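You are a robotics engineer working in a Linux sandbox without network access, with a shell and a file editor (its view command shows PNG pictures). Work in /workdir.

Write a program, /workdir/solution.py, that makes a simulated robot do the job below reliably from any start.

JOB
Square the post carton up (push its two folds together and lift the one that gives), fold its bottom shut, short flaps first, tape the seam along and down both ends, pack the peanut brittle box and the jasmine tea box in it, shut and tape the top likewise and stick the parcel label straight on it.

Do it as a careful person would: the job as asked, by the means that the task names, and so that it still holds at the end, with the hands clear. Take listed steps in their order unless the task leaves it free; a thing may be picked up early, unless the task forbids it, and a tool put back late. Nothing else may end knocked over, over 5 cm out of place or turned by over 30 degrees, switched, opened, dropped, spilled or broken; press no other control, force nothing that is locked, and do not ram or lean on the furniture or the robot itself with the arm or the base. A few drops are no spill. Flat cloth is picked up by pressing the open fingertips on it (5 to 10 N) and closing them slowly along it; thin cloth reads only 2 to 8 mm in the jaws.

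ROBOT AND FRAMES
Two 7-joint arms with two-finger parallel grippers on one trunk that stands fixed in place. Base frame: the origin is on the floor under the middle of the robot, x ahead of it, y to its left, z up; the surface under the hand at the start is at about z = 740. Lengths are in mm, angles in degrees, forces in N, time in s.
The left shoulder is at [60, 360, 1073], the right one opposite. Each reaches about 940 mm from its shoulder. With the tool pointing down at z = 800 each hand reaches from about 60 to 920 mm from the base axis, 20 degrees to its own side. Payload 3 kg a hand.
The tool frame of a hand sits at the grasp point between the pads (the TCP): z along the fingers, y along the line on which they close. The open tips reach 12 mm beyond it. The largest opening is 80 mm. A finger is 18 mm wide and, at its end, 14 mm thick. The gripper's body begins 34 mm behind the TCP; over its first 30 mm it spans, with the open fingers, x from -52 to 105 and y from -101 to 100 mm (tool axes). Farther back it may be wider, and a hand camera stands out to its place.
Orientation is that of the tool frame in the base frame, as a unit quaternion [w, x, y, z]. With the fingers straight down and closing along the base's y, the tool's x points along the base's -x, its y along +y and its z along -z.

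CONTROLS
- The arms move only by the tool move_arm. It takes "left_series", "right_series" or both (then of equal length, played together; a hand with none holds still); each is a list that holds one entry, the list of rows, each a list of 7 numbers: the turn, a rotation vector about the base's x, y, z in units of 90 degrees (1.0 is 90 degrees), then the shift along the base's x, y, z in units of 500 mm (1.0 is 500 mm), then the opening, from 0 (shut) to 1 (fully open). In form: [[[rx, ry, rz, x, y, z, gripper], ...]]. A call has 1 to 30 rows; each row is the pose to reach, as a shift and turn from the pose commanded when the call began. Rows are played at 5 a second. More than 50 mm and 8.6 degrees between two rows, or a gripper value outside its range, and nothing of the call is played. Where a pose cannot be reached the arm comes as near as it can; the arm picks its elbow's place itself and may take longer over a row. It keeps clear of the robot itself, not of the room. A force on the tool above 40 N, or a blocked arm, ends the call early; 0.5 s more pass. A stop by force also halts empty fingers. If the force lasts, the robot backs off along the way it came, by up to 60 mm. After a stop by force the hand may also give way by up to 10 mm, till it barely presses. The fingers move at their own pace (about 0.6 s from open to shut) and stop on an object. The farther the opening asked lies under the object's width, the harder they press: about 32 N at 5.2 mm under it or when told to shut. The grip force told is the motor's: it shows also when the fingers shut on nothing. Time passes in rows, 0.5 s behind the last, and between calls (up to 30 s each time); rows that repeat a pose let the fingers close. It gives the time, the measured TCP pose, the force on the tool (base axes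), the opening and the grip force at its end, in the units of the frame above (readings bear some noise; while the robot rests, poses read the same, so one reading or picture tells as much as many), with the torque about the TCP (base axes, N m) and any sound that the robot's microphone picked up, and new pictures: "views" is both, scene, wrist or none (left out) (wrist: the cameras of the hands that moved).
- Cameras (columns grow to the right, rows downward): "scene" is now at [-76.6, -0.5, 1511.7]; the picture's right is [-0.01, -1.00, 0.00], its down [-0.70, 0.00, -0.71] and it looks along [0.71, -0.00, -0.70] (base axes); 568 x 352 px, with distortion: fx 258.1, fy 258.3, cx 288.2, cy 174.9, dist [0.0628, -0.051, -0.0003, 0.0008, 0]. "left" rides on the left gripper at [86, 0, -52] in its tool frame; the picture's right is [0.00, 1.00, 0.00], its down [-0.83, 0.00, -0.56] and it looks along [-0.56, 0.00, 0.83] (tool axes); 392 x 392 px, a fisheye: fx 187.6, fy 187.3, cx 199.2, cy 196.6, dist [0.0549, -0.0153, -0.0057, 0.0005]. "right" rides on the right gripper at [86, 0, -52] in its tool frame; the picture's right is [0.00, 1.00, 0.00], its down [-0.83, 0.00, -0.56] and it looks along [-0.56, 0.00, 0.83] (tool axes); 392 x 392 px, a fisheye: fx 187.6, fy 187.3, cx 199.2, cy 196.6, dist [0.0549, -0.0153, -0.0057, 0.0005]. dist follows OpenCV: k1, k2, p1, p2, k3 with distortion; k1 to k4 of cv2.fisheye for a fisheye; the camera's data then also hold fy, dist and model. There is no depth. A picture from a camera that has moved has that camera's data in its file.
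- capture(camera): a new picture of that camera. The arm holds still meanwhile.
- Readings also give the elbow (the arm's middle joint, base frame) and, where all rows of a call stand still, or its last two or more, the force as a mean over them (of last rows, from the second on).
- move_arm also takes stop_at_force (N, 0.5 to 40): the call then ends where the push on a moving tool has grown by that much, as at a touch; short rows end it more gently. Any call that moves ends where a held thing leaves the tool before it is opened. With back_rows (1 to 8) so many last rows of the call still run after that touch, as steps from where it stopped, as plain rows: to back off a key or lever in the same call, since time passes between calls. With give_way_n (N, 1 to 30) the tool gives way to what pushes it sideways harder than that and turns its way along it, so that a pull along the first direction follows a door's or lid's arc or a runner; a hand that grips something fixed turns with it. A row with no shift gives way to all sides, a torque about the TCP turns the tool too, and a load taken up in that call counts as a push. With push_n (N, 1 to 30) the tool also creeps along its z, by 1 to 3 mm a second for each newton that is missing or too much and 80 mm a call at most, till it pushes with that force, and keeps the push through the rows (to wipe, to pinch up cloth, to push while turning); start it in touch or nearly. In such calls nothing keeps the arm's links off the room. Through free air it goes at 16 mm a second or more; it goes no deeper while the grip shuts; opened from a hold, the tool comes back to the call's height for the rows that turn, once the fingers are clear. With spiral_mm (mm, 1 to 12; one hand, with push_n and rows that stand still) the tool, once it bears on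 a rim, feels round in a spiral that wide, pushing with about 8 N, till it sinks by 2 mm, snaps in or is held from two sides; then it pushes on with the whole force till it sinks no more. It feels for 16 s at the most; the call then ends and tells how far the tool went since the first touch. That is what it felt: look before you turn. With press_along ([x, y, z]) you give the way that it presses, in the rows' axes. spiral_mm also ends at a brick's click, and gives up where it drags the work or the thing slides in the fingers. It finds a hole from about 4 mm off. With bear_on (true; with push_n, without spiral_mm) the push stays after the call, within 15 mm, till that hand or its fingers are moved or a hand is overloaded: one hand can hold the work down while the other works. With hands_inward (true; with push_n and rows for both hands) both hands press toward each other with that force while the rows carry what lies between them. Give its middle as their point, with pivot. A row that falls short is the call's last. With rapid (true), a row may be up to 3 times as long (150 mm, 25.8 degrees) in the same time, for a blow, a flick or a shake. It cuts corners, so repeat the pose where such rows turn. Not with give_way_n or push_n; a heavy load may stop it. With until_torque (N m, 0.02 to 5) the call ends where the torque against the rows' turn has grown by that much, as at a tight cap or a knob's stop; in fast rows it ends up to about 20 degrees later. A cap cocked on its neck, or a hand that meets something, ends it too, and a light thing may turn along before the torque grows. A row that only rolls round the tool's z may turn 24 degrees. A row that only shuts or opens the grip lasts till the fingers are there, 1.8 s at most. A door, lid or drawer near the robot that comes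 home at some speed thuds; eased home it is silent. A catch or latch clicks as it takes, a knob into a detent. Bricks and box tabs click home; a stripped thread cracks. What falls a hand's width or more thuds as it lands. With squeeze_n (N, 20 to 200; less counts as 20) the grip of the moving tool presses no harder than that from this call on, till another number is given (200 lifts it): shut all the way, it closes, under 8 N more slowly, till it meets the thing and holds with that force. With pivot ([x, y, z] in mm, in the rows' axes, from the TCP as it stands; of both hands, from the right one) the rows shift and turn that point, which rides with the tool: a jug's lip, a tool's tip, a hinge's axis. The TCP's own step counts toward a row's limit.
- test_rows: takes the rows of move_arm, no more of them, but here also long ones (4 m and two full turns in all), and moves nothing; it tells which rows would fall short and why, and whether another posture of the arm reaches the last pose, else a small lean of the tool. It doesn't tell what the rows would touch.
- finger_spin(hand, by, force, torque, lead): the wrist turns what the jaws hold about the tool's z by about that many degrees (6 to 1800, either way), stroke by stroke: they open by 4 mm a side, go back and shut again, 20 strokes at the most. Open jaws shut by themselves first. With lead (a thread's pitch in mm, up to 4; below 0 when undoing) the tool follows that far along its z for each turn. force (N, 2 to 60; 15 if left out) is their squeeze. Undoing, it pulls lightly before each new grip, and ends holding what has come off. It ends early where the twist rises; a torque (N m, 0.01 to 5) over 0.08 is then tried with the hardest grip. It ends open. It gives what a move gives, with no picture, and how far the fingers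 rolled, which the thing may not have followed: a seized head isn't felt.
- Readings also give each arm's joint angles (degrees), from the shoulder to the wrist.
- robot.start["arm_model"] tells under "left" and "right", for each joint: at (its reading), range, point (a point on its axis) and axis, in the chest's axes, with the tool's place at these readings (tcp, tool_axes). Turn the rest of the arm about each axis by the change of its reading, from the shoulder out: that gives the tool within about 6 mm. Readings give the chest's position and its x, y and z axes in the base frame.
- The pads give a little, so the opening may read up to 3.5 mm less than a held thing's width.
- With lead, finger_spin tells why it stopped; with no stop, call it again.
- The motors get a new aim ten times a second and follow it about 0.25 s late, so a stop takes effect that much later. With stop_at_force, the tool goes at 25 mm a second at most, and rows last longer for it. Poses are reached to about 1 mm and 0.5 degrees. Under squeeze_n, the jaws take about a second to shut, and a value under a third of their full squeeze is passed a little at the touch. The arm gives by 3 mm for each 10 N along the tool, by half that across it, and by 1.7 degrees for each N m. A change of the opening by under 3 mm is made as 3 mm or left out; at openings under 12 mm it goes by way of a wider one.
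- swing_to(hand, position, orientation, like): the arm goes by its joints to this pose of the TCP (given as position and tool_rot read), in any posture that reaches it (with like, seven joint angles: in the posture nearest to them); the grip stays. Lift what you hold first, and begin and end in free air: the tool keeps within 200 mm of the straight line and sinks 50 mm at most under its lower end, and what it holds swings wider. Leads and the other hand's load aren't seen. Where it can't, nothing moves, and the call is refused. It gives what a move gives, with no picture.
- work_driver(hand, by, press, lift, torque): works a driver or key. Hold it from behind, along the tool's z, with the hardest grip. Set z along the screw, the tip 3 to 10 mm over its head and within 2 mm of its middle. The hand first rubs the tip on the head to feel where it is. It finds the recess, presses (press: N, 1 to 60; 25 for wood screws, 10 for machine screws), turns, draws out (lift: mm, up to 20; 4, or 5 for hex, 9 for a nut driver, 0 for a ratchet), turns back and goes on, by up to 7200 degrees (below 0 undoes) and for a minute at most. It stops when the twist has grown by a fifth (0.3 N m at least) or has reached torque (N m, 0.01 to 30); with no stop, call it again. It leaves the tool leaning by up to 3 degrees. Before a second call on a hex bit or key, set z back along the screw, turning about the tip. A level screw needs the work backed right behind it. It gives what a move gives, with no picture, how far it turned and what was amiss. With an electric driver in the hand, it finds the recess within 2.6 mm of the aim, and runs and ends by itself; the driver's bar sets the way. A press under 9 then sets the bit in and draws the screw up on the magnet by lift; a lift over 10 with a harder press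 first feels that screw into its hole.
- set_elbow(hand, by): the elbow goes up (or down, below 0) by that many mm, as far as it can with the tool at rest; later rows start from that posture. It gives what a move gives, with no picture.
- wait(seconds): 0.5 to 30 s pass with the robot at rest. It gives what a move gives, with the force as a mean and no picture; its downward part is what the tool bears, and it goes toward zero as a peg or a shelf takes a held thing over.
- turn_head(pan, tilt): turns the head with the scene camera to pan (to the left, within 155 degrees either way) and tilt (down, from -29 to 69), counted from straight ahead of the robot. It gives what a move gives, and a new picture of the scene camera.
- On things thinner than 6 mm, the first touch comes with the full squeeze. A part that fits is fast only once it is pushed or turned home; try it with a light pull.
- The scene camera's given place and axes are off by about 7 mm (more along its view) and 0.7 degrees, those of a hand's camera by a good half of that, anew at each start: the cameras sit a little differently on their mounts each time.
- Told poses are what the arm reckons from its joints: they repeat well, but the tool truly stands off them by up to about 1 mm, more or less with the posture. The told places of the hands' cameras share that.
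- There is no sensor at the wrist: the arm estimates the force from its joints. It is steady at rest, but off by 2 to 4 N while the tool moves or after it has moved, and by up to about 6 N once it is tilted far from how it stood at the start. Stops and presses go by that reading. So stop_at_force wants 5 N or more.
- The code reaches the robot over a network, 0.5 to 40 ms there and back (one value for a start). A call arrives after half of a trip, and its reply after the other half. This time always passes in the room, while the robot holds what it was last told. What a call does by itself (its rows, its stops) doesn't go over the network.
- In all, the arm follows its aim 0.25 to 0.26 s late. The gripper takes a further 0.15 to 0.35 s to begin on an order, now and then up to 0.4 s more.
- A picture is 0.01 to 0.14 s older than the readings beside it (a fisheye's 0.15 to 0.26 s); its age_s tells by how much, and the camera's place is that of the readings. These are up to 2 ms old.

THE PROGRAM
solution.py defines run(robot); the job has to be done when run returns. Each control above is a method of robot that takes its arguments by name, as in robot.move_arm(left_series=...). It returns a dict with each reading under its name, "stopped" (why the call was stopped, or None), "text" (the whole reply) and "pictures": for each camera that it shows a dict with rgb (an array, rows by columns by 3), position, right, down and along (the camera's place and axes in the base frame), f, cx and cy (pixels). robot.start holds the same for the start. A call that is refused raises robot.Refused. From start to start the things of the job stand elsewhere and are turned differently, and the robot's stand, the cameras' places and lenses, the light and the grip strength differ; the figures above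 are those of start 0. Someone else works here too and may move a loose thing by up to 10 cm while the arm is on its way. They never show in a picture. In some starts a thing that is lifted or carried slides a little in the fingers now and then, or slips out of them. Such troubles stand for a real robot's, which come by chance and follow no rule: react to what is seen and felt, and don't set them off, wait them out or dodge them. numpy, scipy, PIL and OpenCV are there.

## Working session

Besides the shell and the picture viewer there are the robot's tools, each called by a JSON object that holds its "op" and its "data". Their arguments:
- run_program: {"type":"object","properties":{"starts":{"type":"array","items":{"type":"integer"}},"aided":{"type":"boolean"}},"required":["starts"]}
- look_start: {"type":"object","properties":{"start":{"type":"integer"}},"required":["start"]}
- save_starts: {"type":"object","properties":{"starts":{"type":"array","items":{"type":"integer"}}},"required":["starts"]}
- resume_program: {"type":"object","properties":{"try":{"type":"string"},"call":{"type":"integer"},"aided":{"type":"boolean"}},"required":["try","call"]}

Start 0 reads:
time_s: 0.0
left_position: [517.2, 826.0, 1023.1]
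left_tool_rot: [0.0, -0.001, 1.0, 0.0]
left_wrist_force: [0.0, 0.0, 0.0]
left_moment: [0.0, 0.0, 0.0]
left_grip_width: 80.0
left_gripper_force: 0.1
left_joint angles: [-55.2, 20.8, 11.0, 97.8, -4.4, 61.7, -42.7]
left_elbow: [180.0, 506.0, 1340.0]
right_position: [613.0, -196.2, 976.1]
right_tool_rot: [0.0, 0.0, 1.0, 0.0]
right_wrist_force: [0.0, 0.0, 0.0]
right_moment: [0.0, 0.0, 0.0]
right_grip_width: 80.0
right_gripper_force: 0.0
right_joint angles: [12.0, 11.1, 4.7, 119.0, -1.2, 49.9, 17.3]
right_elbow: [197.1, -324.0, 1367.0]
chest position: [-0.1, 0.1, 1072.9]
chest axes: [[1.0, 0.0004, 0.0], [-0.0004, 1.0, 0.0], [0.0, 0.0, 1.0]]
head pan, tilt: [-0.3, 44.7]
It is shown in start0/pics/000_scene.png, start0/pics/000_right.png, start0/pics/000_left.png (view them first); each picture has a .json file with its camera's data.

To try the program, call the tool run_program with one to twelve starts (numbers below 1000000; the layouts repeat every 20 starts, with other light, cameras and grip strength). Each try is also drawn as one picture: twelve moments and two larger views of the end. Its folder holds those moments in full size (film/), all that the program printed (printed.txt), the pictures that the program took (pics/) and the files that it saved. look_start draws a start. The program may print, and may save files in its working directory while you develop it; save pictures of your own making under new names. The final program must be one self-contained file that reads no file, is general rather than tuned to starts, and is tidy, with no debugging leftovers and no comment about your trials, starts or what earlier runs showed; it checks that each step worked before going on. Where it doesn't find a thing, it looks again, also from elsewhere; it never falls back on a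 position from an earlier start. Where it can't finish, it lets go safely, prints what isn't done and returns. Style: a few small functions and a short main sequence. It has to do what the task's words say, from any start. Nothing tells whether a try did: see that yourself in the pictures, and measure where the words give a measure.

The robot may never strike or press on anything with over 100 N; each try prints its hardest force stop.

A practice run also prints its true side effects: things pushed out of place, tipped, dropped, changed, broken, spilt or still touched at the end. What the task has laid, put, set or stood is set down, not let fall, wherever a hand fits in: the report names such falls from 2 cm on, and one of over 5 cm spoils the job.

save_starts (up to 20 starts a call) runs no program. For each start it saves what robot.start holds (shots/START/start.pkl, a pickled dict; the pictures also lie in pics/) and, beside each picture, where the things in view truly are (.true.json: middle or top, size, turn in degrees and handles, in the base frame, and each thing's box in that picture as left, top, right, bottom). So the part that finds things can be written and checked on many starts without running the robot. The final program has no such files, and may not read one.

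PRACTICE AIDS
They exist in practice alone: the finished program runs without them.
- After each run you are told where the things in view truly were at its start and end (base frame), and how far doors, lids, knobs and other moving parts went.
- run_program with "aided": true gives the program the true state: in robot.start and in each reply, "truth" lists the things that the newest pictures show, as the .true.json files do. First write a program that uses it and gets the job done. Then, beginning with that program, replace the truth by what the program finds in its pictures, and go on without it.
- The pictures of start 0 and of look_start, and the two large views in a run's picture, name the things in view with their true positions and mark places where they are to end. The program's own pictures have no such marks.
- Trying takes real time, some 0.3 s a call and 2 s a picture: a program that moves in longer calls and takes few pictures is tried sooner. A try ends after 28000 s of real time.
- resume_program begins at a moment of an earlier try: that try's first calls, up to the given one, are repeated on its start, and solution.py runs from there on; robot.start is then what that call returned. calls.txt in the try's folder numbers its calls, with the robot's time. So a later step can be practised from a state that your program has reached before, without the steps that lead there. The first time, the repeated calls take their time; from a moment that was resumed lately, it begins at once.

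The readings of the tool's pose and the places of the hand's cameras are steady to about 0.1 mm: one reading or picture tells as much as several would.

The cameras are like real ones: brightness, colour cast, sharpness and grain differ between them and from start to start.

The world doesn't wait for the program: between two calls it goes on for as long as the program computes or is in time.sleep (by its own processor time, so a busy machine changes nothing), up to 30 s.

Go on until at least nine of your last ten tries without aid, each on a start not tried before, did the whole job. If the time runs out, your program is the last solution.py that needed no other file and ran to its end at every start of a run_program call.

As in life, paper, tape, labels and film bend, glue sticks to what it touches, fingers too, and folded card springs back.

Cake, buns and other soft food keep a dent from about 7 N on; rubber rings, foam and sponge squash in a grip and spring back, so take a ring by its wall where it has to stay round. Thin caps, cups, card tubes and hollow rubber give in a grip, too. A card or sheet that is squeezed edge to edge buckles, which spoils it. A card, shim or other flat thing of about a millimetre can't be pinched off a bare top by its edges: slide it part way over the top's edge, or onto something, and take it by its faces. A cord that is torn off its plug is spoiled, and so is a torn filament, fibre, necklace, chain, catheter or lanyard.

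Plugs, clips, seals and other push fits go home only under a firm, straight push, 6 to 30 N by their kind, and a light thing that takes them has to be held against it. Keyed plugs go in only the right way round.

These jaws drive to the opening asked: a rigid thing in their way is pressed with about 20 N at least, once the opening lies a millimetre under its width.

```bash
cd /workdir; ls -laR . | head -50; cat start0/pics/*.json; nproc; free -g; python3 -c "import numpy, scipy, cv2, PIL; print(numpy.__version__, scipy.__version__, cv2.__version__, PIL.__version__)"
```

```text
.:
total 16
drwxr-xr-x  4 agent agent 4096 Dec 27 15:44 .
drwxr-xr-x 22 root  root  4096 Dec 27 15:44 ..
drwxr-xr-x  2 agent agent 4096 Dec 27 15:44 pics
drwxr-xr-x  3 agent agent 4096 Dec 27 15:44 start0

./pics:
total 8
drwxr-xr-x 2 agent agent 4096 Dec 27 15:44 .
drwxr-xr-x 4 agent agent 4096 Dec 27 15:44 ..

./start0:
total 12
drwxr-xr-x 3 agent agent 4096 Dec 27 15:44 .
drwxr-xr-x 4 agent agent 4096 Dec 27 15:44 ..
drwxr-xr-x 2 agent agent 4096 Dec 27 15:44 pics

./start0/pics:
total 668
drwxr-xr-x 2 agent agent   4096 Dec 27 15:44 .
drwxr-xr-x 3 agent agent   4096 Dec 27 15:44 ..
-rw-r--r-- 1 agent agent    268 Jan  1  1970 000_left.json
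-rw-r--r-- 1 agent agent 190358 Jan  1  1970 000_left.png
-rw-r--r-- 1 agent agent    272 Jan  1  1970 000_right.json
-rw-r--r-- 1 agent agent 194002 Jan  1  1970 000_right.png
-rw-r--r-- 1 agent agent    270 Jan  1  1970 000_scene.json
-rw-r--r-- 1 agent agent 272623 Jan  1  1970 000_scene.png
{"position": [430.2, 827.0, 1076.4], "right": [-0.0005, 1.0, -0.0002], "down": [0.8266, 0.0005, 0.5628], "along": [0.5628, 0.0, -0.8266], "f": 187.6, "cx": 199.2, "cy": 196.6, "fy": 187.3, "dist": [0.0549, -0.0153, -0.0057, 0.0005], "model": "fisheye", "age_s": 0.176}{"position": [525.9, -195.2, 1027.3], "right": [0.0001, 1.0, -0.0005], "down": [0.8269, 0.0002, 0.5624], "along": [0.5624, -0.0005, -0.8269], "f": 187.6, "cx": 199.2, "cy": 196.6, "fy": 187.3, "dist": [0.0549, -0.0153, -0.0057, 0.0005], "model": "fisheye", "age_s": 0.256}{"position": [-76.6, -0.5, 1511.7], "right": [-0.005, -1.0, 0.0], "down": [-0.7034, 0.0036, -0.7108], "along": [0.7108, -0.0036, -0.7034], "f": 258.1, "cx": 288.2, "cy": 174.9, "fy": 258.3, "dist": [0.0628, -0.051, -0.0003, 0.0008, 0], "model": "radial", "age_s": 0.044}2
               total        used        free      shared  buff/cache   available
Mem:               3           0           3           0           0           3
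Swap:              0           0           0
2.3.5 1.16.1 4.12.0 12.3.0
```

View /workdir/start0/pics/000_scene.png

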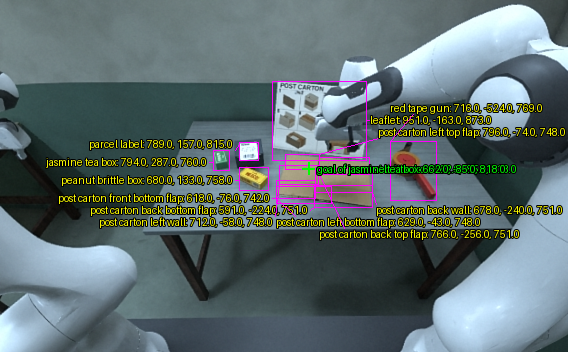

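View /workdir/start0/pics/000_right.png

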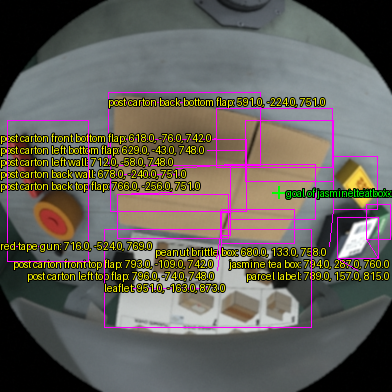

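View /workdir/start0/pics/000_left.png

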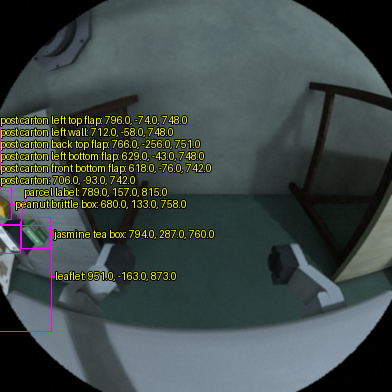

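{"op": "save_starts", "data": {"starts": [0,1,2,3,4,5,6,7,8,9,10,11,12,13,14,15,16,17,18,19]}}

```text
shots/0: start.pkl, pics/000_scene.true.json, pics/000_right.true.json, pics/000_left.true.json
shots/1: start.pkl, pics/000_scene.true.json, pics/000_right.true.json, pics/000_left.true.json
shots/2: start.pkl, pics/000_scene.true.json, pics/000_right.true.json, pics/000_left.true.json
shots/3: start.pkl, pics/000_scene.true.json, pics/000_right.true.json, pics/000_left.true.json
shots/4: start.pkl, pics/000_scene.true.json, pics/000_right.true.json, pics/000_left.true.json
shots/5: start.pkl, pics/000_scene.true.json, pics/000_right.true.json, pics/000_left.true.json
shots/6: start.pkl, pics/000_scene.true.json, pics/000_right.true.json, pics/000_left.true.json
shots/7: start.pkl, pics/000_scene.true.json, pics/000_right.true.json, pics/000_left.true.json
shots/8: start.pkl, pics/000_scene.true.json, pics/000_right.true.json, pics/000_left.true.json
shots/9: start.pkl, pics/000_scene.true.json, pics/000_right.true.json, pics/000_left.true.json
shots/10: start.pkl, pics/000_scene.true.json, pics/000_right.true.json, pics/000_left.true.json
shots/11: start.pkl, pics/000_scene.true.json, pics/000_right.true.json, pics/000_left.true.json
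shots/12: start.pkl, pics/000_scene.true.json, pics/000_right.true.json, pics/000_left.true.json
shots/13: start.pkl, pics/000_scene.true.json, pics/000_right.true.json, pics/000_left.true.json
shots/14: start.pkl, pics/000_scene.true.json, pics/000_right.true.json, pics/000_left.true.json
shots/15: start.pkl, pics/000_scene.true.json, pics/000_right.true.json, pics/000_left.true.json
shots/16: start.pkl, pics/000_scene.true.json, pics/000_right.true.json, pics/000_left.true.json
shots/17: start.pkl, pics/000_scene.true.json, pics/000_right.true.json, pics/000_left.true.json
shots/18: start.pkl, pics/000_scene.true.json, pics/000_right.true.json, pics/000_left.true.json
shots/19: start.pkl, pics/000_scene.true.json, pics/000_right.true.json, pics/000_left.true.json
```

```bash
cd /workdir; ls shots/0 shots/0/pics; cat shots/0/pics/000_scene.true.json; python3 -c "
import pickle
d=pickle.load(open('shots/0/start.pkl','rb'))
for k,v in d.items():
    if k=='pictures':
        for c,p in v.items(): print(c,{a:(b if a!='rgb' else b.shape) for a,b in p.items()})
    else: print(k,v)
"
```

```text
shots/0:
pics
start.pkl

shots/0/pics:
000_left.json
000_left.png
000_left.true.json
000_right.json
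000_right.png
000_right.true.json
000_scene.json
000_scene.png
000_scene.true.json
{"time_s": 0.0, "things": [{"name": "post carton", "centre": [706.0, -93.0, 742.0], "size": [220.0, 101.0, 4.0], "yaw": -101.0, "tilt": 0, "foot_top_z": [740.0, 743.0]}, {"name": "peanut brittle box", "centre": [680.0, 133.0, 758.0], "size": [110.0, 52.0, 36.0], "yaw": 58.0, "tilt": 0, "foot_top_z": [740.0, 776.0], "box": [239, 167, 268, 190]}, {"name": "post carton inside", "top": [662.0, -85.0, 818.0], "size": [208.0, 138.0], "yaw": -101.0}, {"name": "jasmine tea box", "centre": [794.0, 287.0, 760.0], "size": [80.0, 50.0, 40.0], "yaw": 18.0, "tilt": 0, "foot_top_z": [740.0, 780.0], "box": [213, 150, 229, 170]}, {"name": "parcel label", "centre": [789.0, 157.0, 815.0], "size": [76.0, 114.0, 0.0], "yaw": -81.0, "tilt": 0, "foot_top_z": [814.0, 816.0], "box": [239, 142, 258, 160]}, {"name": "post carton back bottom flap", "centre": [591.0, -224.0, 751.0], "handles": [[555.0, -253.0, 751.0]], "moves": "turns", "axis": [-0.18, -0.98, 0.0], "pivot": [628.0, -231.0, 751.0], "now": 0.0, "shut_open": [90.0, 0.0], "box": [314, 185, 372, 207]}, {"name": "post carton back wall", "centre": [678.0, -240.0, 751.0], "moves": "turns", "axis": [-0.98, 0.18, 0.0], "pivot": [658.0, -348.0, 749.0], "now": 178.0, "shut_open": [90.0, 0.0], "box": [315, 168, 372, 192]}, {"name": "post carton front bottom flap", "centre": [618.0, -76.0, 742.0], "handles": [[596.0, -36.0, 742.0]], "moves": "turns", "axis": [0.18, 0.98, 0.0], "pivot": [656.0, -83.0, 742.0], "now": 0.0, "shut_open": [90.0, 0.0], "box": [276, 186, 331, 203]}, {"name": "post carton left bottom flap", "centre": [629.0, -43.0, 748.0], "handles": [[595.0, -61.0, 749.0]], "moves": "turns", "axis": [-0.18, -0.98, 0.03], "pivot": [666.0, -50.0, 748.0], "now":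 0.0, "shut_open": [90.0, 0.0], "box": [276, 180, 315, 198]}, {"name": "post carton back top flap", "centre": [766.0, -256.0, 751.0], "handles": [[795.0, -262.0, 751.0]], "moves": "turns", "axis": [0.18, 0.98, 0.0], "pivot": [728.0, -249.0, 751.0], "now": 0.0, "shut_open": [90.0, 0.0], "box": [319, 157, 369, 174]}, {"name": "post carton left wall", "centre": [712.0, -58.0, 748.0], "moves": "turns", "axis": [-0.98, 0.18, 0.0], "pivot": [698.0, -132.0, 749.0], "now": 2.0, "shut_open": [90.0, 0.0], "box": [279, 165, 318, 184]}, {"name": "post carton front top flap", "centre": [793.0, -109.0, 742.0], "handles": [[822.0, -115.0, 742.0]], "moves": "turns", "axis": [-0.18, -0.98, 0.0], "pivot": [756.0, -102.0, 742.0], "now": 0.0, "shut_open": [90.0, 0.0]}, {"name": "post carton left top flap", "centre": [796.0, -74.0, 748.0], "handles": [[825.0, -79.0, 748.0]], "moves": "turns", "axis": [0.18, 0.98, -0.03], "pivot": [758.0, -67.0, 748.0], "now": 0.0, "shut_open": [90.0, 0.0], "box": [285, 154, 319, 169]}, {"name": "leaflet", "centre": [951.0, -163.0, 873.0], "size": [420.0, 193.0, 265.0], "yaw": -102.0, "tilt": 0, "foot_top_z": [740.0, 1005.0], "box": [272, 81, 366, 160]}, {"name": "red tape gun", "centre": [716.0, -524.0, 769.0], "size": [307.0, 125.0, 58.0], "yaw": 5.0, "tilt": 0, "foot_top_z": [740.0, 798.0], "handles": [[624.0, -549.0, 769.0]], "box": [390, 141, 436, 200]}]}stopped None
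text time_s: 0.0
left_position: [517.2, 826.0, 1023.1]
left_tool_rot: [0.0, -0.001, 1.0, 0.0]
left_wrist_force: [0.0, 0.0, 0.0]
left_moment: [0.0, 0.0, 0.0]
left_grip_width: 80.0
left_gripper_force: 0.1
left_joint angles: [-55.2, 20.8, 11.0, 97.8, -4.4, 61.7, -42.7]
left_elbow: [180.0, 506.0, 1340.0]
right_position: [613.0, -196.2, 976.1]
right_tool_rot: [0.0, 0.0, 1.0, 0.0]
right_wrist_force: [0.0, 0.0, 0.0]
right_moment: [0.0, 0.0, 0.0]
right_grip_width: 80.0
right_gripper_force: 0.0
right_joint angles: [12.0, 11.1, 4.7, 119.0, -1.2, 49.9, 17.3]
right_elbow: [197.1, -324.0, 1367.0]
chest position: [-0.1, 0.1, 1072.9]
chest axes: [[1.0, 0.0004, 0.0], [-0.0004, 1.0, 0.0], [0.0, 0.0, 1.0]]
head pan, tilt: [-0.3, 44.7]
time_s 0.0
left_position [517.2, 826.0, 1023.1]
left_tool_rot [0.0, -0.001, 1.0, 0.0]
left_wrist_force [0.0, 0.0, 0.0]
left_moment [0.0, 0.0, 0.0]
left_grip_width 80.0
left_gripper_force 0.1
left_joint angles [-55.2, 20.8, 11.0, 97.8, -4.4, 61.7, -42.7]
left_elbow [180.0, 506.0, 1340.0]
right_position [613.0, -196.2, 976.1]
right_tool_rot [0.0, 0.0, 1.0, 0.0]
right_wrist_force [0.0, 0.0, 0.0]
right_moment [0.0, 0.0, 0.0]
right_grip_width 80.0
right_gripper_force 0.0
right_joint angles [12.0, 11.1, 4.7, 119.0, -1.2, 49.9, 17.3]
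right_elbow [197.1, -324.0, 1367.0]
chest position [-0.1, 0.1, 1072.9]
chest axes [[1.0, 0.0004, 0.0], [-0.0004, 1.0, 0.0], [0.0, 0.0, 1.0]]
head pan, tilt [-0.3, 44.7]
scene {'position': array([-7.6600e+01, -5.0000e-01,  1.5117e+03]), 'right': array([-0.005, -1.   ,  0.   ]), 'down': array([-0.7034,  0.0036, -0.7108]), 'along': array([ 0.7108, -0.0036, -0.7034]), 'f': 258.1, 'cx': 288.2, 'cy': 174.9, 'fy': 258.3, 'dist': array([ 0.0628, -0.051 , -0.0003,  0.0008,  0.    ]), 'model': 'radial', 'age_s': 0.044, 'rgb': (352, 568, 3)}
right {'position': array([ 525.9, -195.2, 1027.3]), 'right': array([ 1.e-04,  1.e+00, -5.e-04]), 'down': array([8.269e-01, 2.000e-04, 5.624e-01]), 'along': array([ 5.624e-01, -5.000e-04, -8.269e-01]), 'f': 187.6, 'cx': 199.2, 'cy': 196.6, 'fy': 187.3, 'dist': array([ 0.0549, -0.0153, -0.0057,  0.0005]), 'model': 'fisheye', 'age_s': 0.256, 'rgb': (392, 392, 3)}
left {'position': array([ 430.2,  827. , 1076.4]), 'right': array([-5.e-04,  1.e+00, -2.e-04]), 'down': array([8.266e-01, 5.000e-04, 5.628e-01]), 'along': array([ 0.5628,  0.    , -0.8266]), 'f': 187.6, 'cx': 199.2, 'cy': 196.6, 'fy': 187.3, 'dist': array([ 0.0549, -0.0153, -0.0057,  0.0005]), 'model': 'fisheye', 'age_s': 0.176, 'rgb': (392, 392, 3)}
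arm_model {'left': {'at': [-55.2, 20.85, 11.04, 97.83, -4.43, 61.74, -42.72], 'range': [[-164.0, 164.0], [-99.0, 99.0], [-164.0, 164.0], [6.0, 174.0], [-164.0, 164.0], [-33.0, 179.0], [-209.0, 119.0]], 'point': [[60.0, 360.0, 0.0], [60.0, 360.0, 0.0], [124.2, 452.3, 295.3], [180.3, 505.5, 266.5], [452.9, 766.3, 157.2], [452.9, 766.3, 157.2], [517.5, 826.0, 50.2]], 'axis': [[0.0, 0.0, -1.0], [-0.8212, 0.5707, 0.0], [-0.2031, -0.2922, -0.9345], [-0.7038, 0.7071, -0.0681], [-0.6467, -0.5981, 0.4733], [-0.679, 0.7341, -0.0001], [-0.0003, -0.0001, 1.0]], 'slides': [False, False, False, False, False, False, False], 'tcp': [517.6, 826.0, -49.8], 'tool_axes': [[-1.0, -0.0008, -0.0003], [-0.0008, 1.0, 0.0001], [0.0003, 0.0001, -1.0]]}, 'right': {'at': [11.96, 11.13, 4.69, 118.99, -1.18, 49.95, 17.31], 'range': [[-164.0, 164.0], [-99.0, 99.0], [-164.0, 164.0], [6.0, 174.0], [-164.0, 164.0], [-33.0, 179.0], [-209.0, 119.0]], 'point': [[60.0, -360.0, 0.0], [60.0, -360.0, 0.0], [119.7, -347.4, 310.1], [197.2, -324.1, 294.2], [528.9, -222.4, 110.1], [528.9, -222.4, 110.1], [612.9, -196.2, 3.1]], 'axis': [[0.0, 0.0, 1.0], [-0.2072, 0.9783, 0.0], [0.1888, 0.04, 0.9812], [-0.285, 0.9584, 0.0158], [0.7306, 0.2278, -0.6437], [-0.2977, 0.9547, 0.0], [-0.0002, -0.0001, -1.0]], 'slides': [False, False, False, False, False, False, False], 'tcp': [612.9, -196.2, -96.9], 'tool_axes': [[-1.0, -0.0002, 0.0002], [-0.0002, 1.0, -0.0001], [-0.0002, -0.0001, -1.0]]}}
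```

```bash
cd /workdir; python3 -c "
import json
for s in range(20):
    T={}
    for c in ['scene','right','left']:
        for t in json.load(open(f'shots/{s}/pics/000_{c}.true.json'))['things']: T[t['name']]=t
    print('---',s)
    for n,t in T.items():
        if 'flap' in n or 'wall' in n: continue
        print('  ',n,{k:v for k,v in t.items() if k not in('name','box','tilt')})
    print('  ',[ (n.replace('post carton ',''),t['now']) for n,t in T.items() if 'wall' in n])
"
python3 -c "
from PIL import Image
for k in range(2):
  im=Image.new('RGB',(568*3,352*4))
  for i in range(12):
    s=k*12+i
    if s<20: im.paste(Image.open(f'/workdir/shots/{s}/pics/000_scene.png'),((i%3)*568,(i//3)*352))
  im.save(f'/tmp/m{k}.png')
"
```

```text
--- 0
   post carton {'centre': [706.0, -93.0, 742.0], 'size': [220.0, 101.0, 4.0], 'yaw': -101.0, 'foot_top_z': [740.0, 743.0]}
   peanut brittle box {'centre': [680.0, 133.0, 758.0], 'size': [110.0, 52.0, 36.0], 'yaw': 58.0, 'foot_top_z': [740.0, 776.0]}
   post carton inside {'top': [662.0, -85.0, 818.0], 'size': [208.0, 138.0], 'yaw': -101.0}
   jasmine tea box {'centre': [794.0, 287.0, 760.0], 'size': [80.0, 50.0, 40.0], 'yaw': 18.0, 'foot_top_z': [740.0, 780.0]}
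   parcel label {'centre': [789.0, 157.0, 815.0], 'size': [76.0, 114.0, 0.0], 'yaw': -81.0, 'foot_top_z': [814.0, 816.0]}
   leaflet {'centre': [951.0, -163.0, 873.0], 'size': [420.0, 193.0, 265.0], 'yaw': -102.0, 'foot_top_z': [740.0, 1005.0]}
   red tape gun {'centre': [716.0, -524.0, 769.0], 'size': [307.0, 125.0, 58.0], 'yaw': 5.0, 'foot_top_z': [740.0, 798.0], 'handles': [[624.0, -549.0, 769.0]]}
   [('back wall', 178.0), ('left wall', 2.0)]
--- 1
   post carton {'centre': [507.0, -301.0, 742.0], 'size': [220.0, 101.0, 4.0], 'yaw': -95.0, 'foot_top_z': [740.0, 743.0]}
   peanut brittle box {'centre': [493.0, -20.0, 758.0], 'size': [110.0, 52.0, 36.0], 'yaw': -157.0, 'foot_top_z': [740.0, 776.0]}
   post carton inside {'top': [463.0, -298.0, 818.0], 'size': [208.0, 138.0], 'yaw': -95.0}
   jasmine tea box {'centre': [443.0, 147.0, 760.0], 'size': [80.0, 50.0, 40.0], 'yaw': -24.0, 'foot_top_z': [740.0, 780.0]}
   parcel label {'centre': [639.0, 0.0, 815.0], 'size': [76.0, 114.0, 0.0], 'yaw': -73.0, 'foot_top_z': [814.0, 816.0]}
   label feeder {'centre': [664.0, 8.0, 777.0], 'size': [120.0, 118.0, 75.0], 'yaw': -73.0, 'foot_top_z': [740.0, 815.0]}
   leaflet {'centre': [825.0, -314.0, 873.0], 'size': [420.0, 193.0, 265.0], 'yaw': -109.0, 'foot_top_z': [740.0, 1005.0]}
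   red tape gun {'centre': [641.0, -651.0, 769.0], 'size': [307.0, 125.0, 58.0], 'yaw': -6.0, 'foot_top_z': [740.0, 798.0], 'handles': [[546.0, -658.0, 769.0]]}
   [('back wall', 178.0), ('left wall', 2.0)]
--- 2
   post carton {'centre': [592.0, -225.0, 742.0], 'size': [220.0, 101.0, 4.0], 'yaw': -90.0, 'foot_top_z': [740.0, 743.0]}
   peanut brittle box {'centre': [471.0, -29.0, 758.0], 'size': [110.0, 52.0, 36.0], 'yaw': 86.0, 'foot_top_z': [740.0, 776.0]}
   post carton inside {'top': [547.0, -225.0, 818.0], 'size': [208.0, 138.0], 'yaw': -90.0}
   jasmine tea box {'centre': [509.0, 124.0, 760.0], 'size': [80.0, 50.0, 40.0], 'yaw': -20.0, 'foot_top_z': [740.0, 780.0]}
   parcel label {'centre': [667.0, 30.0, 815.0], 'size': [76.0, 114.0, 0.0], 'yaw': -90.0, 'foot_top_z': [814.0, 816.0]}
   label feeder {'centre': [693.0, 30.0, 777.0], 'size': [120.0, 118.0, 75.0], 'yaw': -90.0, 'foot_top_z': [740.0, 815.0]}
   red tape gun {'centre': [601.0, -636.0, 769.0], 'size': [307.0, 125.0, 58.0], 'yaw': 10.0, 'foot_top_z': [740.0, 798.0], 'handles': [[512.0, -669.0, 769.0]]}
   leaflet {'centre': [941.0, -300.0, 873.0], 'size': [420.0, 193.0, 265.0], 'yaw': -90.0, 'foot_top_z': [740.0, 1005.0]}
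   [('back wall', 178.0), ('left wall', 2.0)]
--- 3
   post carton {'centre': [612.0, -150.0, 742.0], 'size': [220.0, 101.0, 4.0], 'yaw': -78.0, 'foot_top_z': [740.0, 743.0]}
   peanut brittle box {'centre': [528.0, 64.0, 758.0], 'size': [110.0, 52.0, 36.0], 'yaw': -20.0, 'foot_top_z': [740.0, 776.0]}
   post carton inside {'top': [568.0, -160.0, 818.0], 'size': [208.0, 138.0], 'yaw': -78.0}
   jasmine tea box {'centre': [608.0, 281.0, 760.0], 'size': [80.0, 50.0, 40.0], 'yaw': -131.0, 'foot_top_z': [740.0, 780.0]}
   parcel label {'centre': [679.0, 101.0, 815.0], 'size': [76.0, 114.0, 0.0], 'yaw': -113.0, 'foot_top_z': [814.0, 816.0]}
   label feeder {'centre': [703.0, 91.0, 777.0], 'size': [120.0, 118.0, 75.0], 'yaw': -113.0, 'foot_top_z': [740.0, 815.0]}
   [('back wall', 178.0), ('left wall', 2.0)]
--- 4
   post carton {'centre': [548.0, -118.0, 742.0], 'size': [220.0, 101.0, 4.0], 'yaw': -86.0, 'foot_top_z': [740.0, 743.0]}
   peanut brittle box {'centre': [529.0, 107.0, 758.0], 'size': [110.0, 52.0, 36.0], 'yaw': -19.0, 'foot_top_z': [740.0, 776.0]}
   post carton inside {'top': [503.0, -120.0, 818.0], 'size': [208.0, 138.0], 'yaw': -86.0}
   jasmine tea box {'centre': [497.0, 265.0, 760.0], 'size': [80.0, 50.0, 40.0], 'yaw': 174.0, 'foot_top_z': [740.0, 780.0]}
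   parcel label {'centre': [656.0, 145.0, 815.0], 'size': [76.0, 114.0, 0.0], 'yaw': -103.0, 'foot_top_z': [814.0, 816.0]}
   label feeder {'centre': [682.0, 139.0, 777.0], 'size': [120.0, 118.0, 75.0], 'yaw': -103.0, 'foot_top_z': [740.0, 815.0]}
   red tape gun {'centre': [538.0, -517.0, 769.0], 'size': [307.0, 125.0, 58.0], 'yaw': 21.0, 'foot_top_z': [740.0, 798.0], 'handles': [[457.0, -567.0, 769.0]]}
   leaflet {'centre': [906.0, -162.0, 873.0], 'size': [420.0, 193.0, 265.0], 'yaw': -88.0, 'foot_top_z': [740.0, 1005.0]}
   [('back wall', 178.0), ('left wall', 2.0)]
--- 5
   post carton {'centre': [657.0, -104.0, 742.0], 'size': [220.0, 101.0, 4.0], 'yaw': -98.0, 'foot_top_z': [740.0, 743.0]}
   peanut brittle box {'centre': [559.0, 74.0, 758.0], 'size': [110.0, 52.0, 36.0], 'yaw': 162.0, 'foot_top_z': [740.0, 776.0]}
   post carton inside {'top': [613.0, -98.0, 818.0], 'size': [208.0, 138.0], 'yaw': -98.0}
   jasmine tea box {'centre': [543.0, 230.0, 760.0], 'size': [80.0, 50.0, 40.0], 'yaw': -156.0, 'foot_top_z': [740.0, 780.0]}
   parcel label {'centre': [752.0, 164.0, 815.0], 'size': [76.0, 114.0, 0.0], 'yaw': -112.0, 'foot_top_z': [814.0, 816.0]}
   label feeder {'centre': [776.0, 154.0, 777.0], 'size': [120.0, 118.0, 75.0], 'yaw': -112.0, 'foot_top_z': [740.0, 815.0]}
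   red tape gun {'centre': [703.0, -572.0, 769.0], 'size': [307.0, 125.0, 58.0], 'yaw': 6.0, 'foot_top_z': [740.0, 798.0], 'handles': [[612.0, -598.0, 769.0]]}
   leaflet {'centre': [991.0, -170.0, 873.0], 'size': [420.0, 193.0, 265.0], 'yaw': -90.0, 'foot_top_z': [740.0, 1005.0]}
   [('back wall', 178.0), ('left wall', 2.0)]
--- 6
   post carton {'centre': [653.0, -251.0, 742.0], 'size': [220.0, 101.0, 4.0], 'yaw': -78.0, 'foot_top_z': [740.0, 743.0]}
   peanut brittle box {'centre': [489.0, -53.0, 758.0], 'size': [110.0, 52.0, 36.0], 'yaw': -86.0, 'foot_top_z': [740.0, 776.0]}
   post carton inside {'top': [609.0, -260.0, 818.0], 'size': [208.0, 138.0], 'yaw': -78.0}
   jasmine tea box {'centre': [535.0, 158.0, 760.0], 'size': [80.0, 50.0, 40.0], 'yaw': -99.0, 'foot_top_z': [740.0, 780.0]}
   parcel label {'centre': [639.0, 20.0, 815.0], 'size': [76.0, 114.0, 0.0], 'yaw': -89.0, 'foot_top_z': [814.0, 816.0]}
   label feeder {'centre': [665.0, 21.0, 777.0], 'size': [120.0, 118.0, 75.0], 'yaw': -89.0, 'foot_top_z': [740.0, 815.0]}
   [('left wall', 2.0), ('back wall', 178.0)]
--- 7
   post carton {'centre': [584.0, -109.0, 742.0], 'size': [220.0, 101.0, 4.0], 'yaw': -74.0, 'foot_top_z': [740.0, 743.0]}
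   peanut brittle box {'centre': [597.0, 151.0, 758.0], 'size': [110.0, 52.0, 36.0], 'yaw': -131.0, 'foot_top_z': [740.0, 776.0]}
   post carton inside {'top': [541.0, -121.0, 818.0], 'size': [208.0, 138.0], 'yaw': -74.0}
   jasmine tea box {'centre': [573.0, 309.0, 760.0], 'size': [80.0, 50.0, 40.0], 'yaw': 90.0, 'foot_top_z': [740.0, 780.0]}
   parcel label {'centre': [772.0, 175.0, 815.0], 'size': [76.0, 114.0, 0.0], 'yaw': -118.0, 'foot_top_z': [814.0, 816.0]}
   red tape gun {'centre': [705.0, -451.0, 769.0], 'size': [307.0, 125.0, 58.0], 'yaw': 7.0, 'foot_top_z': [740.0, 798.0], 'handles': [[614.0, -479.0, 769.0]]}
   label feeder {'centre': [795.0, 163.0, 777.0], 'size': [120.0, 118.0, 75.0], 'yaw': -118.0, 'foot_top_z': [740.0, 815.0]}
   [('left wall', 2.0), ('back wall', 178.0)]
--- 8
   post carton {'centre': [570.0, -179.0, 742.0], 'size': [220.0, 101.0, 4.0], 'yaw': -102.0, 'foot_top_z': [740.0, 743.0]}
   peanut brittle box {'centre': [481.0, 61.0, 758.0], 'size': [110.0, 52.0, 36.0], 'yaw': -27.0, 'foot_top_z': [740.0, 776.0]}
   post carton inside {'top': [526.0, -169.0, 818.0], 'size': [208.0, 138.0], 'yaw': -102.0}
   jasmine tea box {'centre': [609.0, 204.0, 760.0], 'size': [80.0, 50.0, 40.0], 'yaw': -36.0, 'foot_top_z': [740.0, 780.0]}
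   parcel label {'centre': [742.0, 23.0, 815.0], 'size': [76.0, 114.0, 0.0], 'yaw': -89.0, 'foot_top_z': [814.0, 816.0]}
   label feeder {'centre': [768.0, 23.0, 777.0], 'size': [120.0, 118.0, 75.0], 'yaw': -89.0, 'foot_top_z': [740.0, 815.0]}
   red tape gun {'centre': [729.0, -556.0, 769.0], 'size': [307.0, 125.0, 58.0], 'yaw': -2.0, 'foot_top_z': [740.0, 798.0], 'handles': [[635.0, -569.0, 769.0]]}
   [('back wall', 178.0), ('left wall', 2.0)]
--- 9
   post carton {'centre': [569.0, -109.0, 742.0], 'size': [220.0, 101.0, 4.0], 'yaw': -100.0, 'foot_top_z': [740.0, 743.0]}
   peanut brittle box {'centre': [418.0, 150.0, 758.0], 'size': [110.0, 52.0, 36.0], 'yaw': 177.0, 'foot_top_z': [740.0, 776.0]}
   post carton inside {'top': [525.0, -101.0, 818.0], 'size': [208.0, 138.0], 'yaw': -100.0}
   jasmine tea box {'centre': [503.0, 292.0, 760.0], 'size': [80.0, 50.0, 40.0], 'yaw': -157.0, 'foot_top_z': [740.0, 780.0]}
   parcel label {'centre': [584.0, 135.0, 815.0], 'size': [76.0, 114.0, 0.0], 'yaw': -94.0, 'foot_top_z': [814.0, 816.0]}
   label feeder {'centre': [610.0, 133.0, 777.0], 'size': [120.0, 118.0, 75.0], 'yaw': -94.0, 'foot_top_z': [740.0, 815.0]}
   red tape gun {'centre': [499.0, -435.0, 769.0], 'size': [307.0, 125.0, 58.0], 'yaw': -6.0, 'foot_top_z': [740.0, 798.0], 'handles': [[404.0, -442.0, 769.0]]}
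   leaflet {'centre': [824.0, -150.0, 873.0], 'size': [420.0, 193.0, 265.0], 'yaw': -92.0, 'foot_top_z': [740.0, 1005.0]}
   [('back wall', 178.0), ('left wall', 2.0)]
--- 10
   post carton {'centre': [528.0, -133.0, 742.0], 'size': [220.0, 101.0, 4.0], 'yaw': -62.0, 'foot_top_z': [740.0, 743.0]}
   peanut brittle box {'centre': [540.0, 50.0, 758.0], 'size': [110.0, 52.0, 36.0], 'yaw': 6.0, 'foot_top_z': [740.0, 776.0]}
   post carton inside {'top': [489.0, -154.0, 818.0], 'size': [208.0, 138.0], 'yaw': -62.0}
   jasmine tea box {'centre': [542.0, 150.0, 760.0], 'size': [80.0, 50.0, 40.0], 'yaw': 55.0, 'foot_top_z': [740.0, 780.0]}
   parcel label {'centre': [688.0, 23.0, 815.0], 'size': [76.0, 114.0, 0.0], 'yaw': -94.0, 'foot_top_z': [814.0, 816.0]}
   label feeder {'centre': [713.0, 21.0, 777.0], 'size': [120.0, 118.0, 75.0], 'yaw': -94.0, 'foot_top_z': [740.0, 815.0]}
   red tape gun {'centre': [613.0, -559.0, 769.0], 'size': [307.0, 125.0, 58.0], 'yaw': 0.0, 'foot_top_z': [740.0, 798.0], 'handles': [[519.0, -576.0, 769.0]]}
   [('back wall', 178.0), ('left wall', 2.0)]
--- 11
   peanut brittle box {'centre': [585.0, -10.0, 758.0], 'size': [110.0, 52.0, 36.0], 'yaw': 75.0, 'foot_top_z': [740.0, 776.0]}
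   post carton inside {'top': [637.0, -201.0, 818.0], 'size': [208.0, 138.0], 'yaw': -108.0}
   jasmine tea box {'centre': [627.0, 165.0, 760.0], 'size': [80.0, 50.0, 40.0], 'yaw': -163.0, 'foot_top_z': [740.0, 780.0]}
   parcel label {'centre': [783.0, 34.0, 815.0], 'size': [76.0, 114.0, 0.0], 'yaw': -75.0, 'foot_top_z': [814.0, 816.0]}
   label feeder {'centre': [808.0, 41.0, 777.0], 'size': [120.0, 118.0, 75.0], 'yaw': -75.0, 'foot_top_z': [740.0, 815.0]}
   [('back wall', 178.0), ('left wall', 2.0)]
--- 12
   post carton {'centre': [607.0, -178.0, 742.0], 'size': [220.0, 101.0, 4.0], 'yaw': -95.0, 'foot_top_z': [740.0, 743.0]}
   peanut brittle box {'centre': [595.0, 42.0, 758.0], 'size': [110.0, 52.0, 36.0], 'yaw': 167.0, 'foot_top_z': [740.0, 776.0]}
   post carton inside {'top': [563.0, -174.0, 818.0], 'size': [208.0, 138.0], 'yaw': -95.0}
   jasmine tea box {'centre': [639.0, 143.0, 760.0], 'size': [80.0, 50.0, 40.0], 'yaw': 43.0, 'foot_top_z': [740.0, 780.0]}
   parcel label {'centre': [785.0, 123.0, 815.0], 'size': [76.0, 114.0, 0.0], 'yaw': -80.0, 'foot_top_z': [814.0, 816.0]}
   label feeder {'centre': [811.0, 128.0, 777.0], 'size': [120.0, 118.0, 75.0], 'yaw': -80.0, 'foot_top_z': [740.0, 815.0]}
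   red tape gun {'centre': [682.0, -541.0, 769.0], 'size': [307.0, 125.0, 58.0], 'yaw': 23.0, 'foot_top_z': [740.0, 798.0], 'handles': [[603.0, -594.0, 769.0]]}
   [('back wall', 178.0), ('left wall', 2.0)]
--- 13
   post carton {'centre': [616.0, -299.0, 742.0], 'size': [220.0, 101.0, 4.0], 'yaw': -87.0, 'foot_top_z': [740.0, 743.0]}
   peanut brittle box {'centre': [540.0, -72.0, 758.0], 'size': [110.0, 52.0, 36.0], 'yaw': -21.0, 'foot_top_z': [740.0, 776.0]}
   post carton inside {'top': [571.0, -302.0, 818.0], 'size': [208.0, 138.0], 'yaw': -87.0}
   jasmine tea box {'centre': [554.0, 116.0, 760.0], 'size': [80.0, 50.0, 40.0], 'yaw': -18.0, 'foot_top_z': [740.0, 780.0]}
   parcel label {'centre': [695.0, -13.0, 815.0], 'size': [76.0, 114.0, 0.0], 'yaw': -69.0, 'foot_top_z': [814.0, 816.0]}
   label feeder {'centre': [719.0, -4.0, 777.0], 'size': [120.0, 118.0, 75.0], 'yaw': -69.0, 'foot_top_z': [740.0, 815.0]}
   red tape gun {'centre': [614.0, -665.0, 769.0], 'size': [307.0, 125.0, 58.0], 'yaw': 27.0, 'foot_top_z': [740.0, 798.0], 'handles': [[538.0, -723.0, 769.0]]}
   [('back wall', 178.0), ('left wall', 2.0)]
--- 14
   post carton {'centre': [592.0, -275.0, 742.0], 'size': [220.0, 101.0, 4.0], 'yaw': -90.0, 'foot_top_z': [740.0, 743.0]}
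   peanut brittle box {'centre': [436.0, -30.0, 758.0], 'size': [110.0, 52.0, 36.0], 'yaw': 89.0, 'foot_top_z': [740.0, 776.0]}
   post carton inside {'top': [548.0, -275.0, 818.0], 'size': [208.0, 138.0], 'yaw': -90.0}
   jasmine tea box {'centre': [548.0, 25.0, 760.0], 'size': [80.0, 50.0, 40.0], 'yaw': -169.0, 'foot_top_z': [740.0, 780.0]}
   parcel label {'centre': [667.0, -20.0, 815.0], 'size': [76.0, 114.0, 0.0], 'yaw': -90.0, 'foot_top_z': [814.0, 816.0]}
   label feeder {'centre': [693.0, -20.0, 777.0], 'size': [120.0, 118.0, 75.0], 'yaw': -90.0, 'foot_top_z': [740.0, 815.0]}
   [('back wall', 178.0), ('left wall', 2.0)]
--- 15
   post carton {'centre': [632.0, -264.0, 742.0], 'size': [220.0, 101.0, 4.0], 'yaw': -74.0, 'foot_top_z': [740.0, 743.0]}
   peanut brittle box {'centre': [564.0, -52.0, 758.0], 'size': [110.0, 52.0, 36.0], 'yaw': -21.0, 'foot_top_z': [740.0, 776.0]}
   post carton inside {'top': [589.0, -276.0, 818.0], 'size': [208.0, 138.0], 'yaw': -74.0}
   jasmine tea box {'centre': [552.0, 80.0, 760.0], 'size': [80.0, 50.0, 40.0], 'yaw': 7.0, 'foot_top_z': [740.0, 780.0]}
   parcel label {'centre': [728.0, -18.0, 815.0], 'size': [76.0, 114.0, 0.0], 'yaw': -79.0, 'foot_top_z': [814.0, 816.0]}
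   label feeder {'centre': [753.0, -13.0, 777.0], 'size': [120.0, 118.0, 75.0], 'yaw': -79.0, 'foot_top_z': [740.0, 815.0]}
   [('left wall', 2.0), ('back wall', 178.0)]
--- 16
   post carton {'centre': [655.0, -164.0, 742.0], 'size': [220.0, 101.0, 4.0], 'yaw': -95.0, 'foot_top_z': [740.0, 743.0]}
   peanut brittle box {'centre': [580.0, 50.0, 758.0], 'size': [110.0, 52.0, 36.0], 'yaw': 161.0, 'foot_top_z': [740.0, 776.0]}
   post carton inside {'top': [610.0, -160.0, 818.0], 'size': [208.0, 138.0], 'yaw': -95.0}
   jasmine tea box {'centre': [602.0, 135.0, 760.0], 'size': [80.0, 50.0, 40.0], 'yaw': -3.0, 'foot_top_z': [740.0, 780.0]}
   parcel label {'centre': [767.0, 80.0, 815.0], 'size': [76.0, 114.0, 0.0], 'yaw': -90.0, 'foot_top_z': [814.0, 816.0]}
   label feeder {'centre': [793.0, 80.0, 777.0], 'size': [120.0, 118.0, 75.0], 'yaw': -90.0, 'foot_top_z': [740.0, 815.0]}
   red tape gun {'centre': [701.0, -586.0, 769.0], 'size': [307.0, 125.0, 58.0], 'yaw': 10.0, 'foot_top_z': [740.0, 798.0], 'handles': [[612.0, -619.0, 769.0]]}
   [('back wall', 178.0), ('left wall', 2.0)]
--- 17
   post carton {'centre': [568.0, -318.0, 742.0], 'size': [220.0, 101.0, 4.0], 'yaw': -92.0, 'foot_top_z': [740.0, 743.0]}
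   peanut brittle box {'centre': [529.0, -88.0, 758.0], 'size': [110.0, 52.0, 36.0], 'yaw': -25.0, 'foot_top_z': [740.0, 776.0]}
   post carton inside {'top': [523.0, -316.0, 818.0], 'size': [208.0, 138.0], 'yaw': -92.0}
   jasmine tea box {'centre': [524.0, 17.0, 760.0], 'size': [80.0, 50.0, 40.0], 'yaw': -83.0, 'foot_top_z': [740.0, 780.0]}
   parcel label {'centre': [662.0, 17.0, 815.0], 'size': [76.0, 114.0, 0.0], 'yaw': -69.0, 'foot_top_z': [814.0, 816.0]}
   label feeder {'centre': [686.0, 26.0, 777.0], 'size': [120.0, 118.0, 75.0], 'yaw': -69.0, 'foot_top_z': [740.0, 815.0]}
   [('left wall', 2.0), ('back wall', 178.0)]
--- 18
   post carton {'centre': [620.0, -99.0, 742.0], 'size': [220.0, 101.0, 4.0], 'yaw': -96.0, 'foot_top_z': [740.0, 743.0]}
   peanut brittle box {'centre': [409.0, 51.0, 758.0], 'size': [110.0, 52.0, 36.0], 'yaw': 112.0, 'foot_top_z': [740.0, 776.0]}
   post carton inside {'top': [575.0, -95.0, 818.0], 'size': [208.0, 138.0], 'yaw': -96.0}
   jasmine tea box {'centre': [398.0, 187.0, 760.0], 'size': [80.0, 50.0, 40.0], 'yaw': -109.0, 'foot_top_z': [740.0, 780.0]}
   parcel label {'centre': [532.0, 170.0, 815.0], 'size': [76.0, 114.0, 0.0], 'yaw': -65.0, 'foot_top_z': [814.0, 816.0]}
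   label feeder {'centre': [555.0, 181.0, 777.0], 'size': [120.0, 118.0, 75.0], 'yaw': -65.0, 'foot_top_z': [740.0, 815.0]}
   red tape gun {'centre': [529.0, -521.0, 769.0], 'size': [307.0, 125.0, 58.0], 'yaw': 5.0, 'foot_top_z': [740.0, 798.0], 'handles': [[437.0, -545.0, 769.0]]}
   leaflet {'centre': [910.0, -151.0, 873.0], 'size': [420.0, 193.0, 265.0], 'yaw': -91.0, 'foot_top_z': [740.0, 1005.0]}
   [('back wall', 178.0), ('left wall', 2.0)]
--- 19
   post carton {'centre': [642.0, -225.0, 742.0], 'size': [220.0, 101.0, 4.0], 'yaw': -90.0, 'foot_top_z': [740.0, 743.0]}
   peanut brittle box {'centre': [614.0, 32.0, 758.0], 'size': [110.0, 52.0, 36.0], 'yaw': -96.0, 'foot_top_z': [740.0, 776.0]}
   post carton inside {'top': [597.0, -225.0, 818.0], 'size': [208.0, 138.0], 'yaw': -90.0}
   jasmine tea box {'centre': [525.0, 179.0, 760.0], 'size': [80.0, 50.0, 40.0], 'yaw': 162.0, 'foot_top_z': [740.0, 780.0]}
   parcel label {'centre': [717.0, 30.0, 815.0], 'size': [76.0, 114.0, 0.0], 'yaw': -90.0, 'foot_top_z': [814.0, 816.0]}
   label feeder {'centre': [743.0, 30.0, 777.0], 'size': [120.0, 118.0, 75.0], 'yaw': -90.0, 'foot_top_z': [740.0, 815.0]}
   red tape gun {'centre': [651.0, -636.0, 769.0], 'size': [307.0, 125.0, 58.0], 'yaw': 10.0, 'foot_top_z': [740.0, 798.0], 'handles': [[562.0, -669.0, 769.0]]}
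   [('back wall', 178.0), ('left wall', 2.0)]
```

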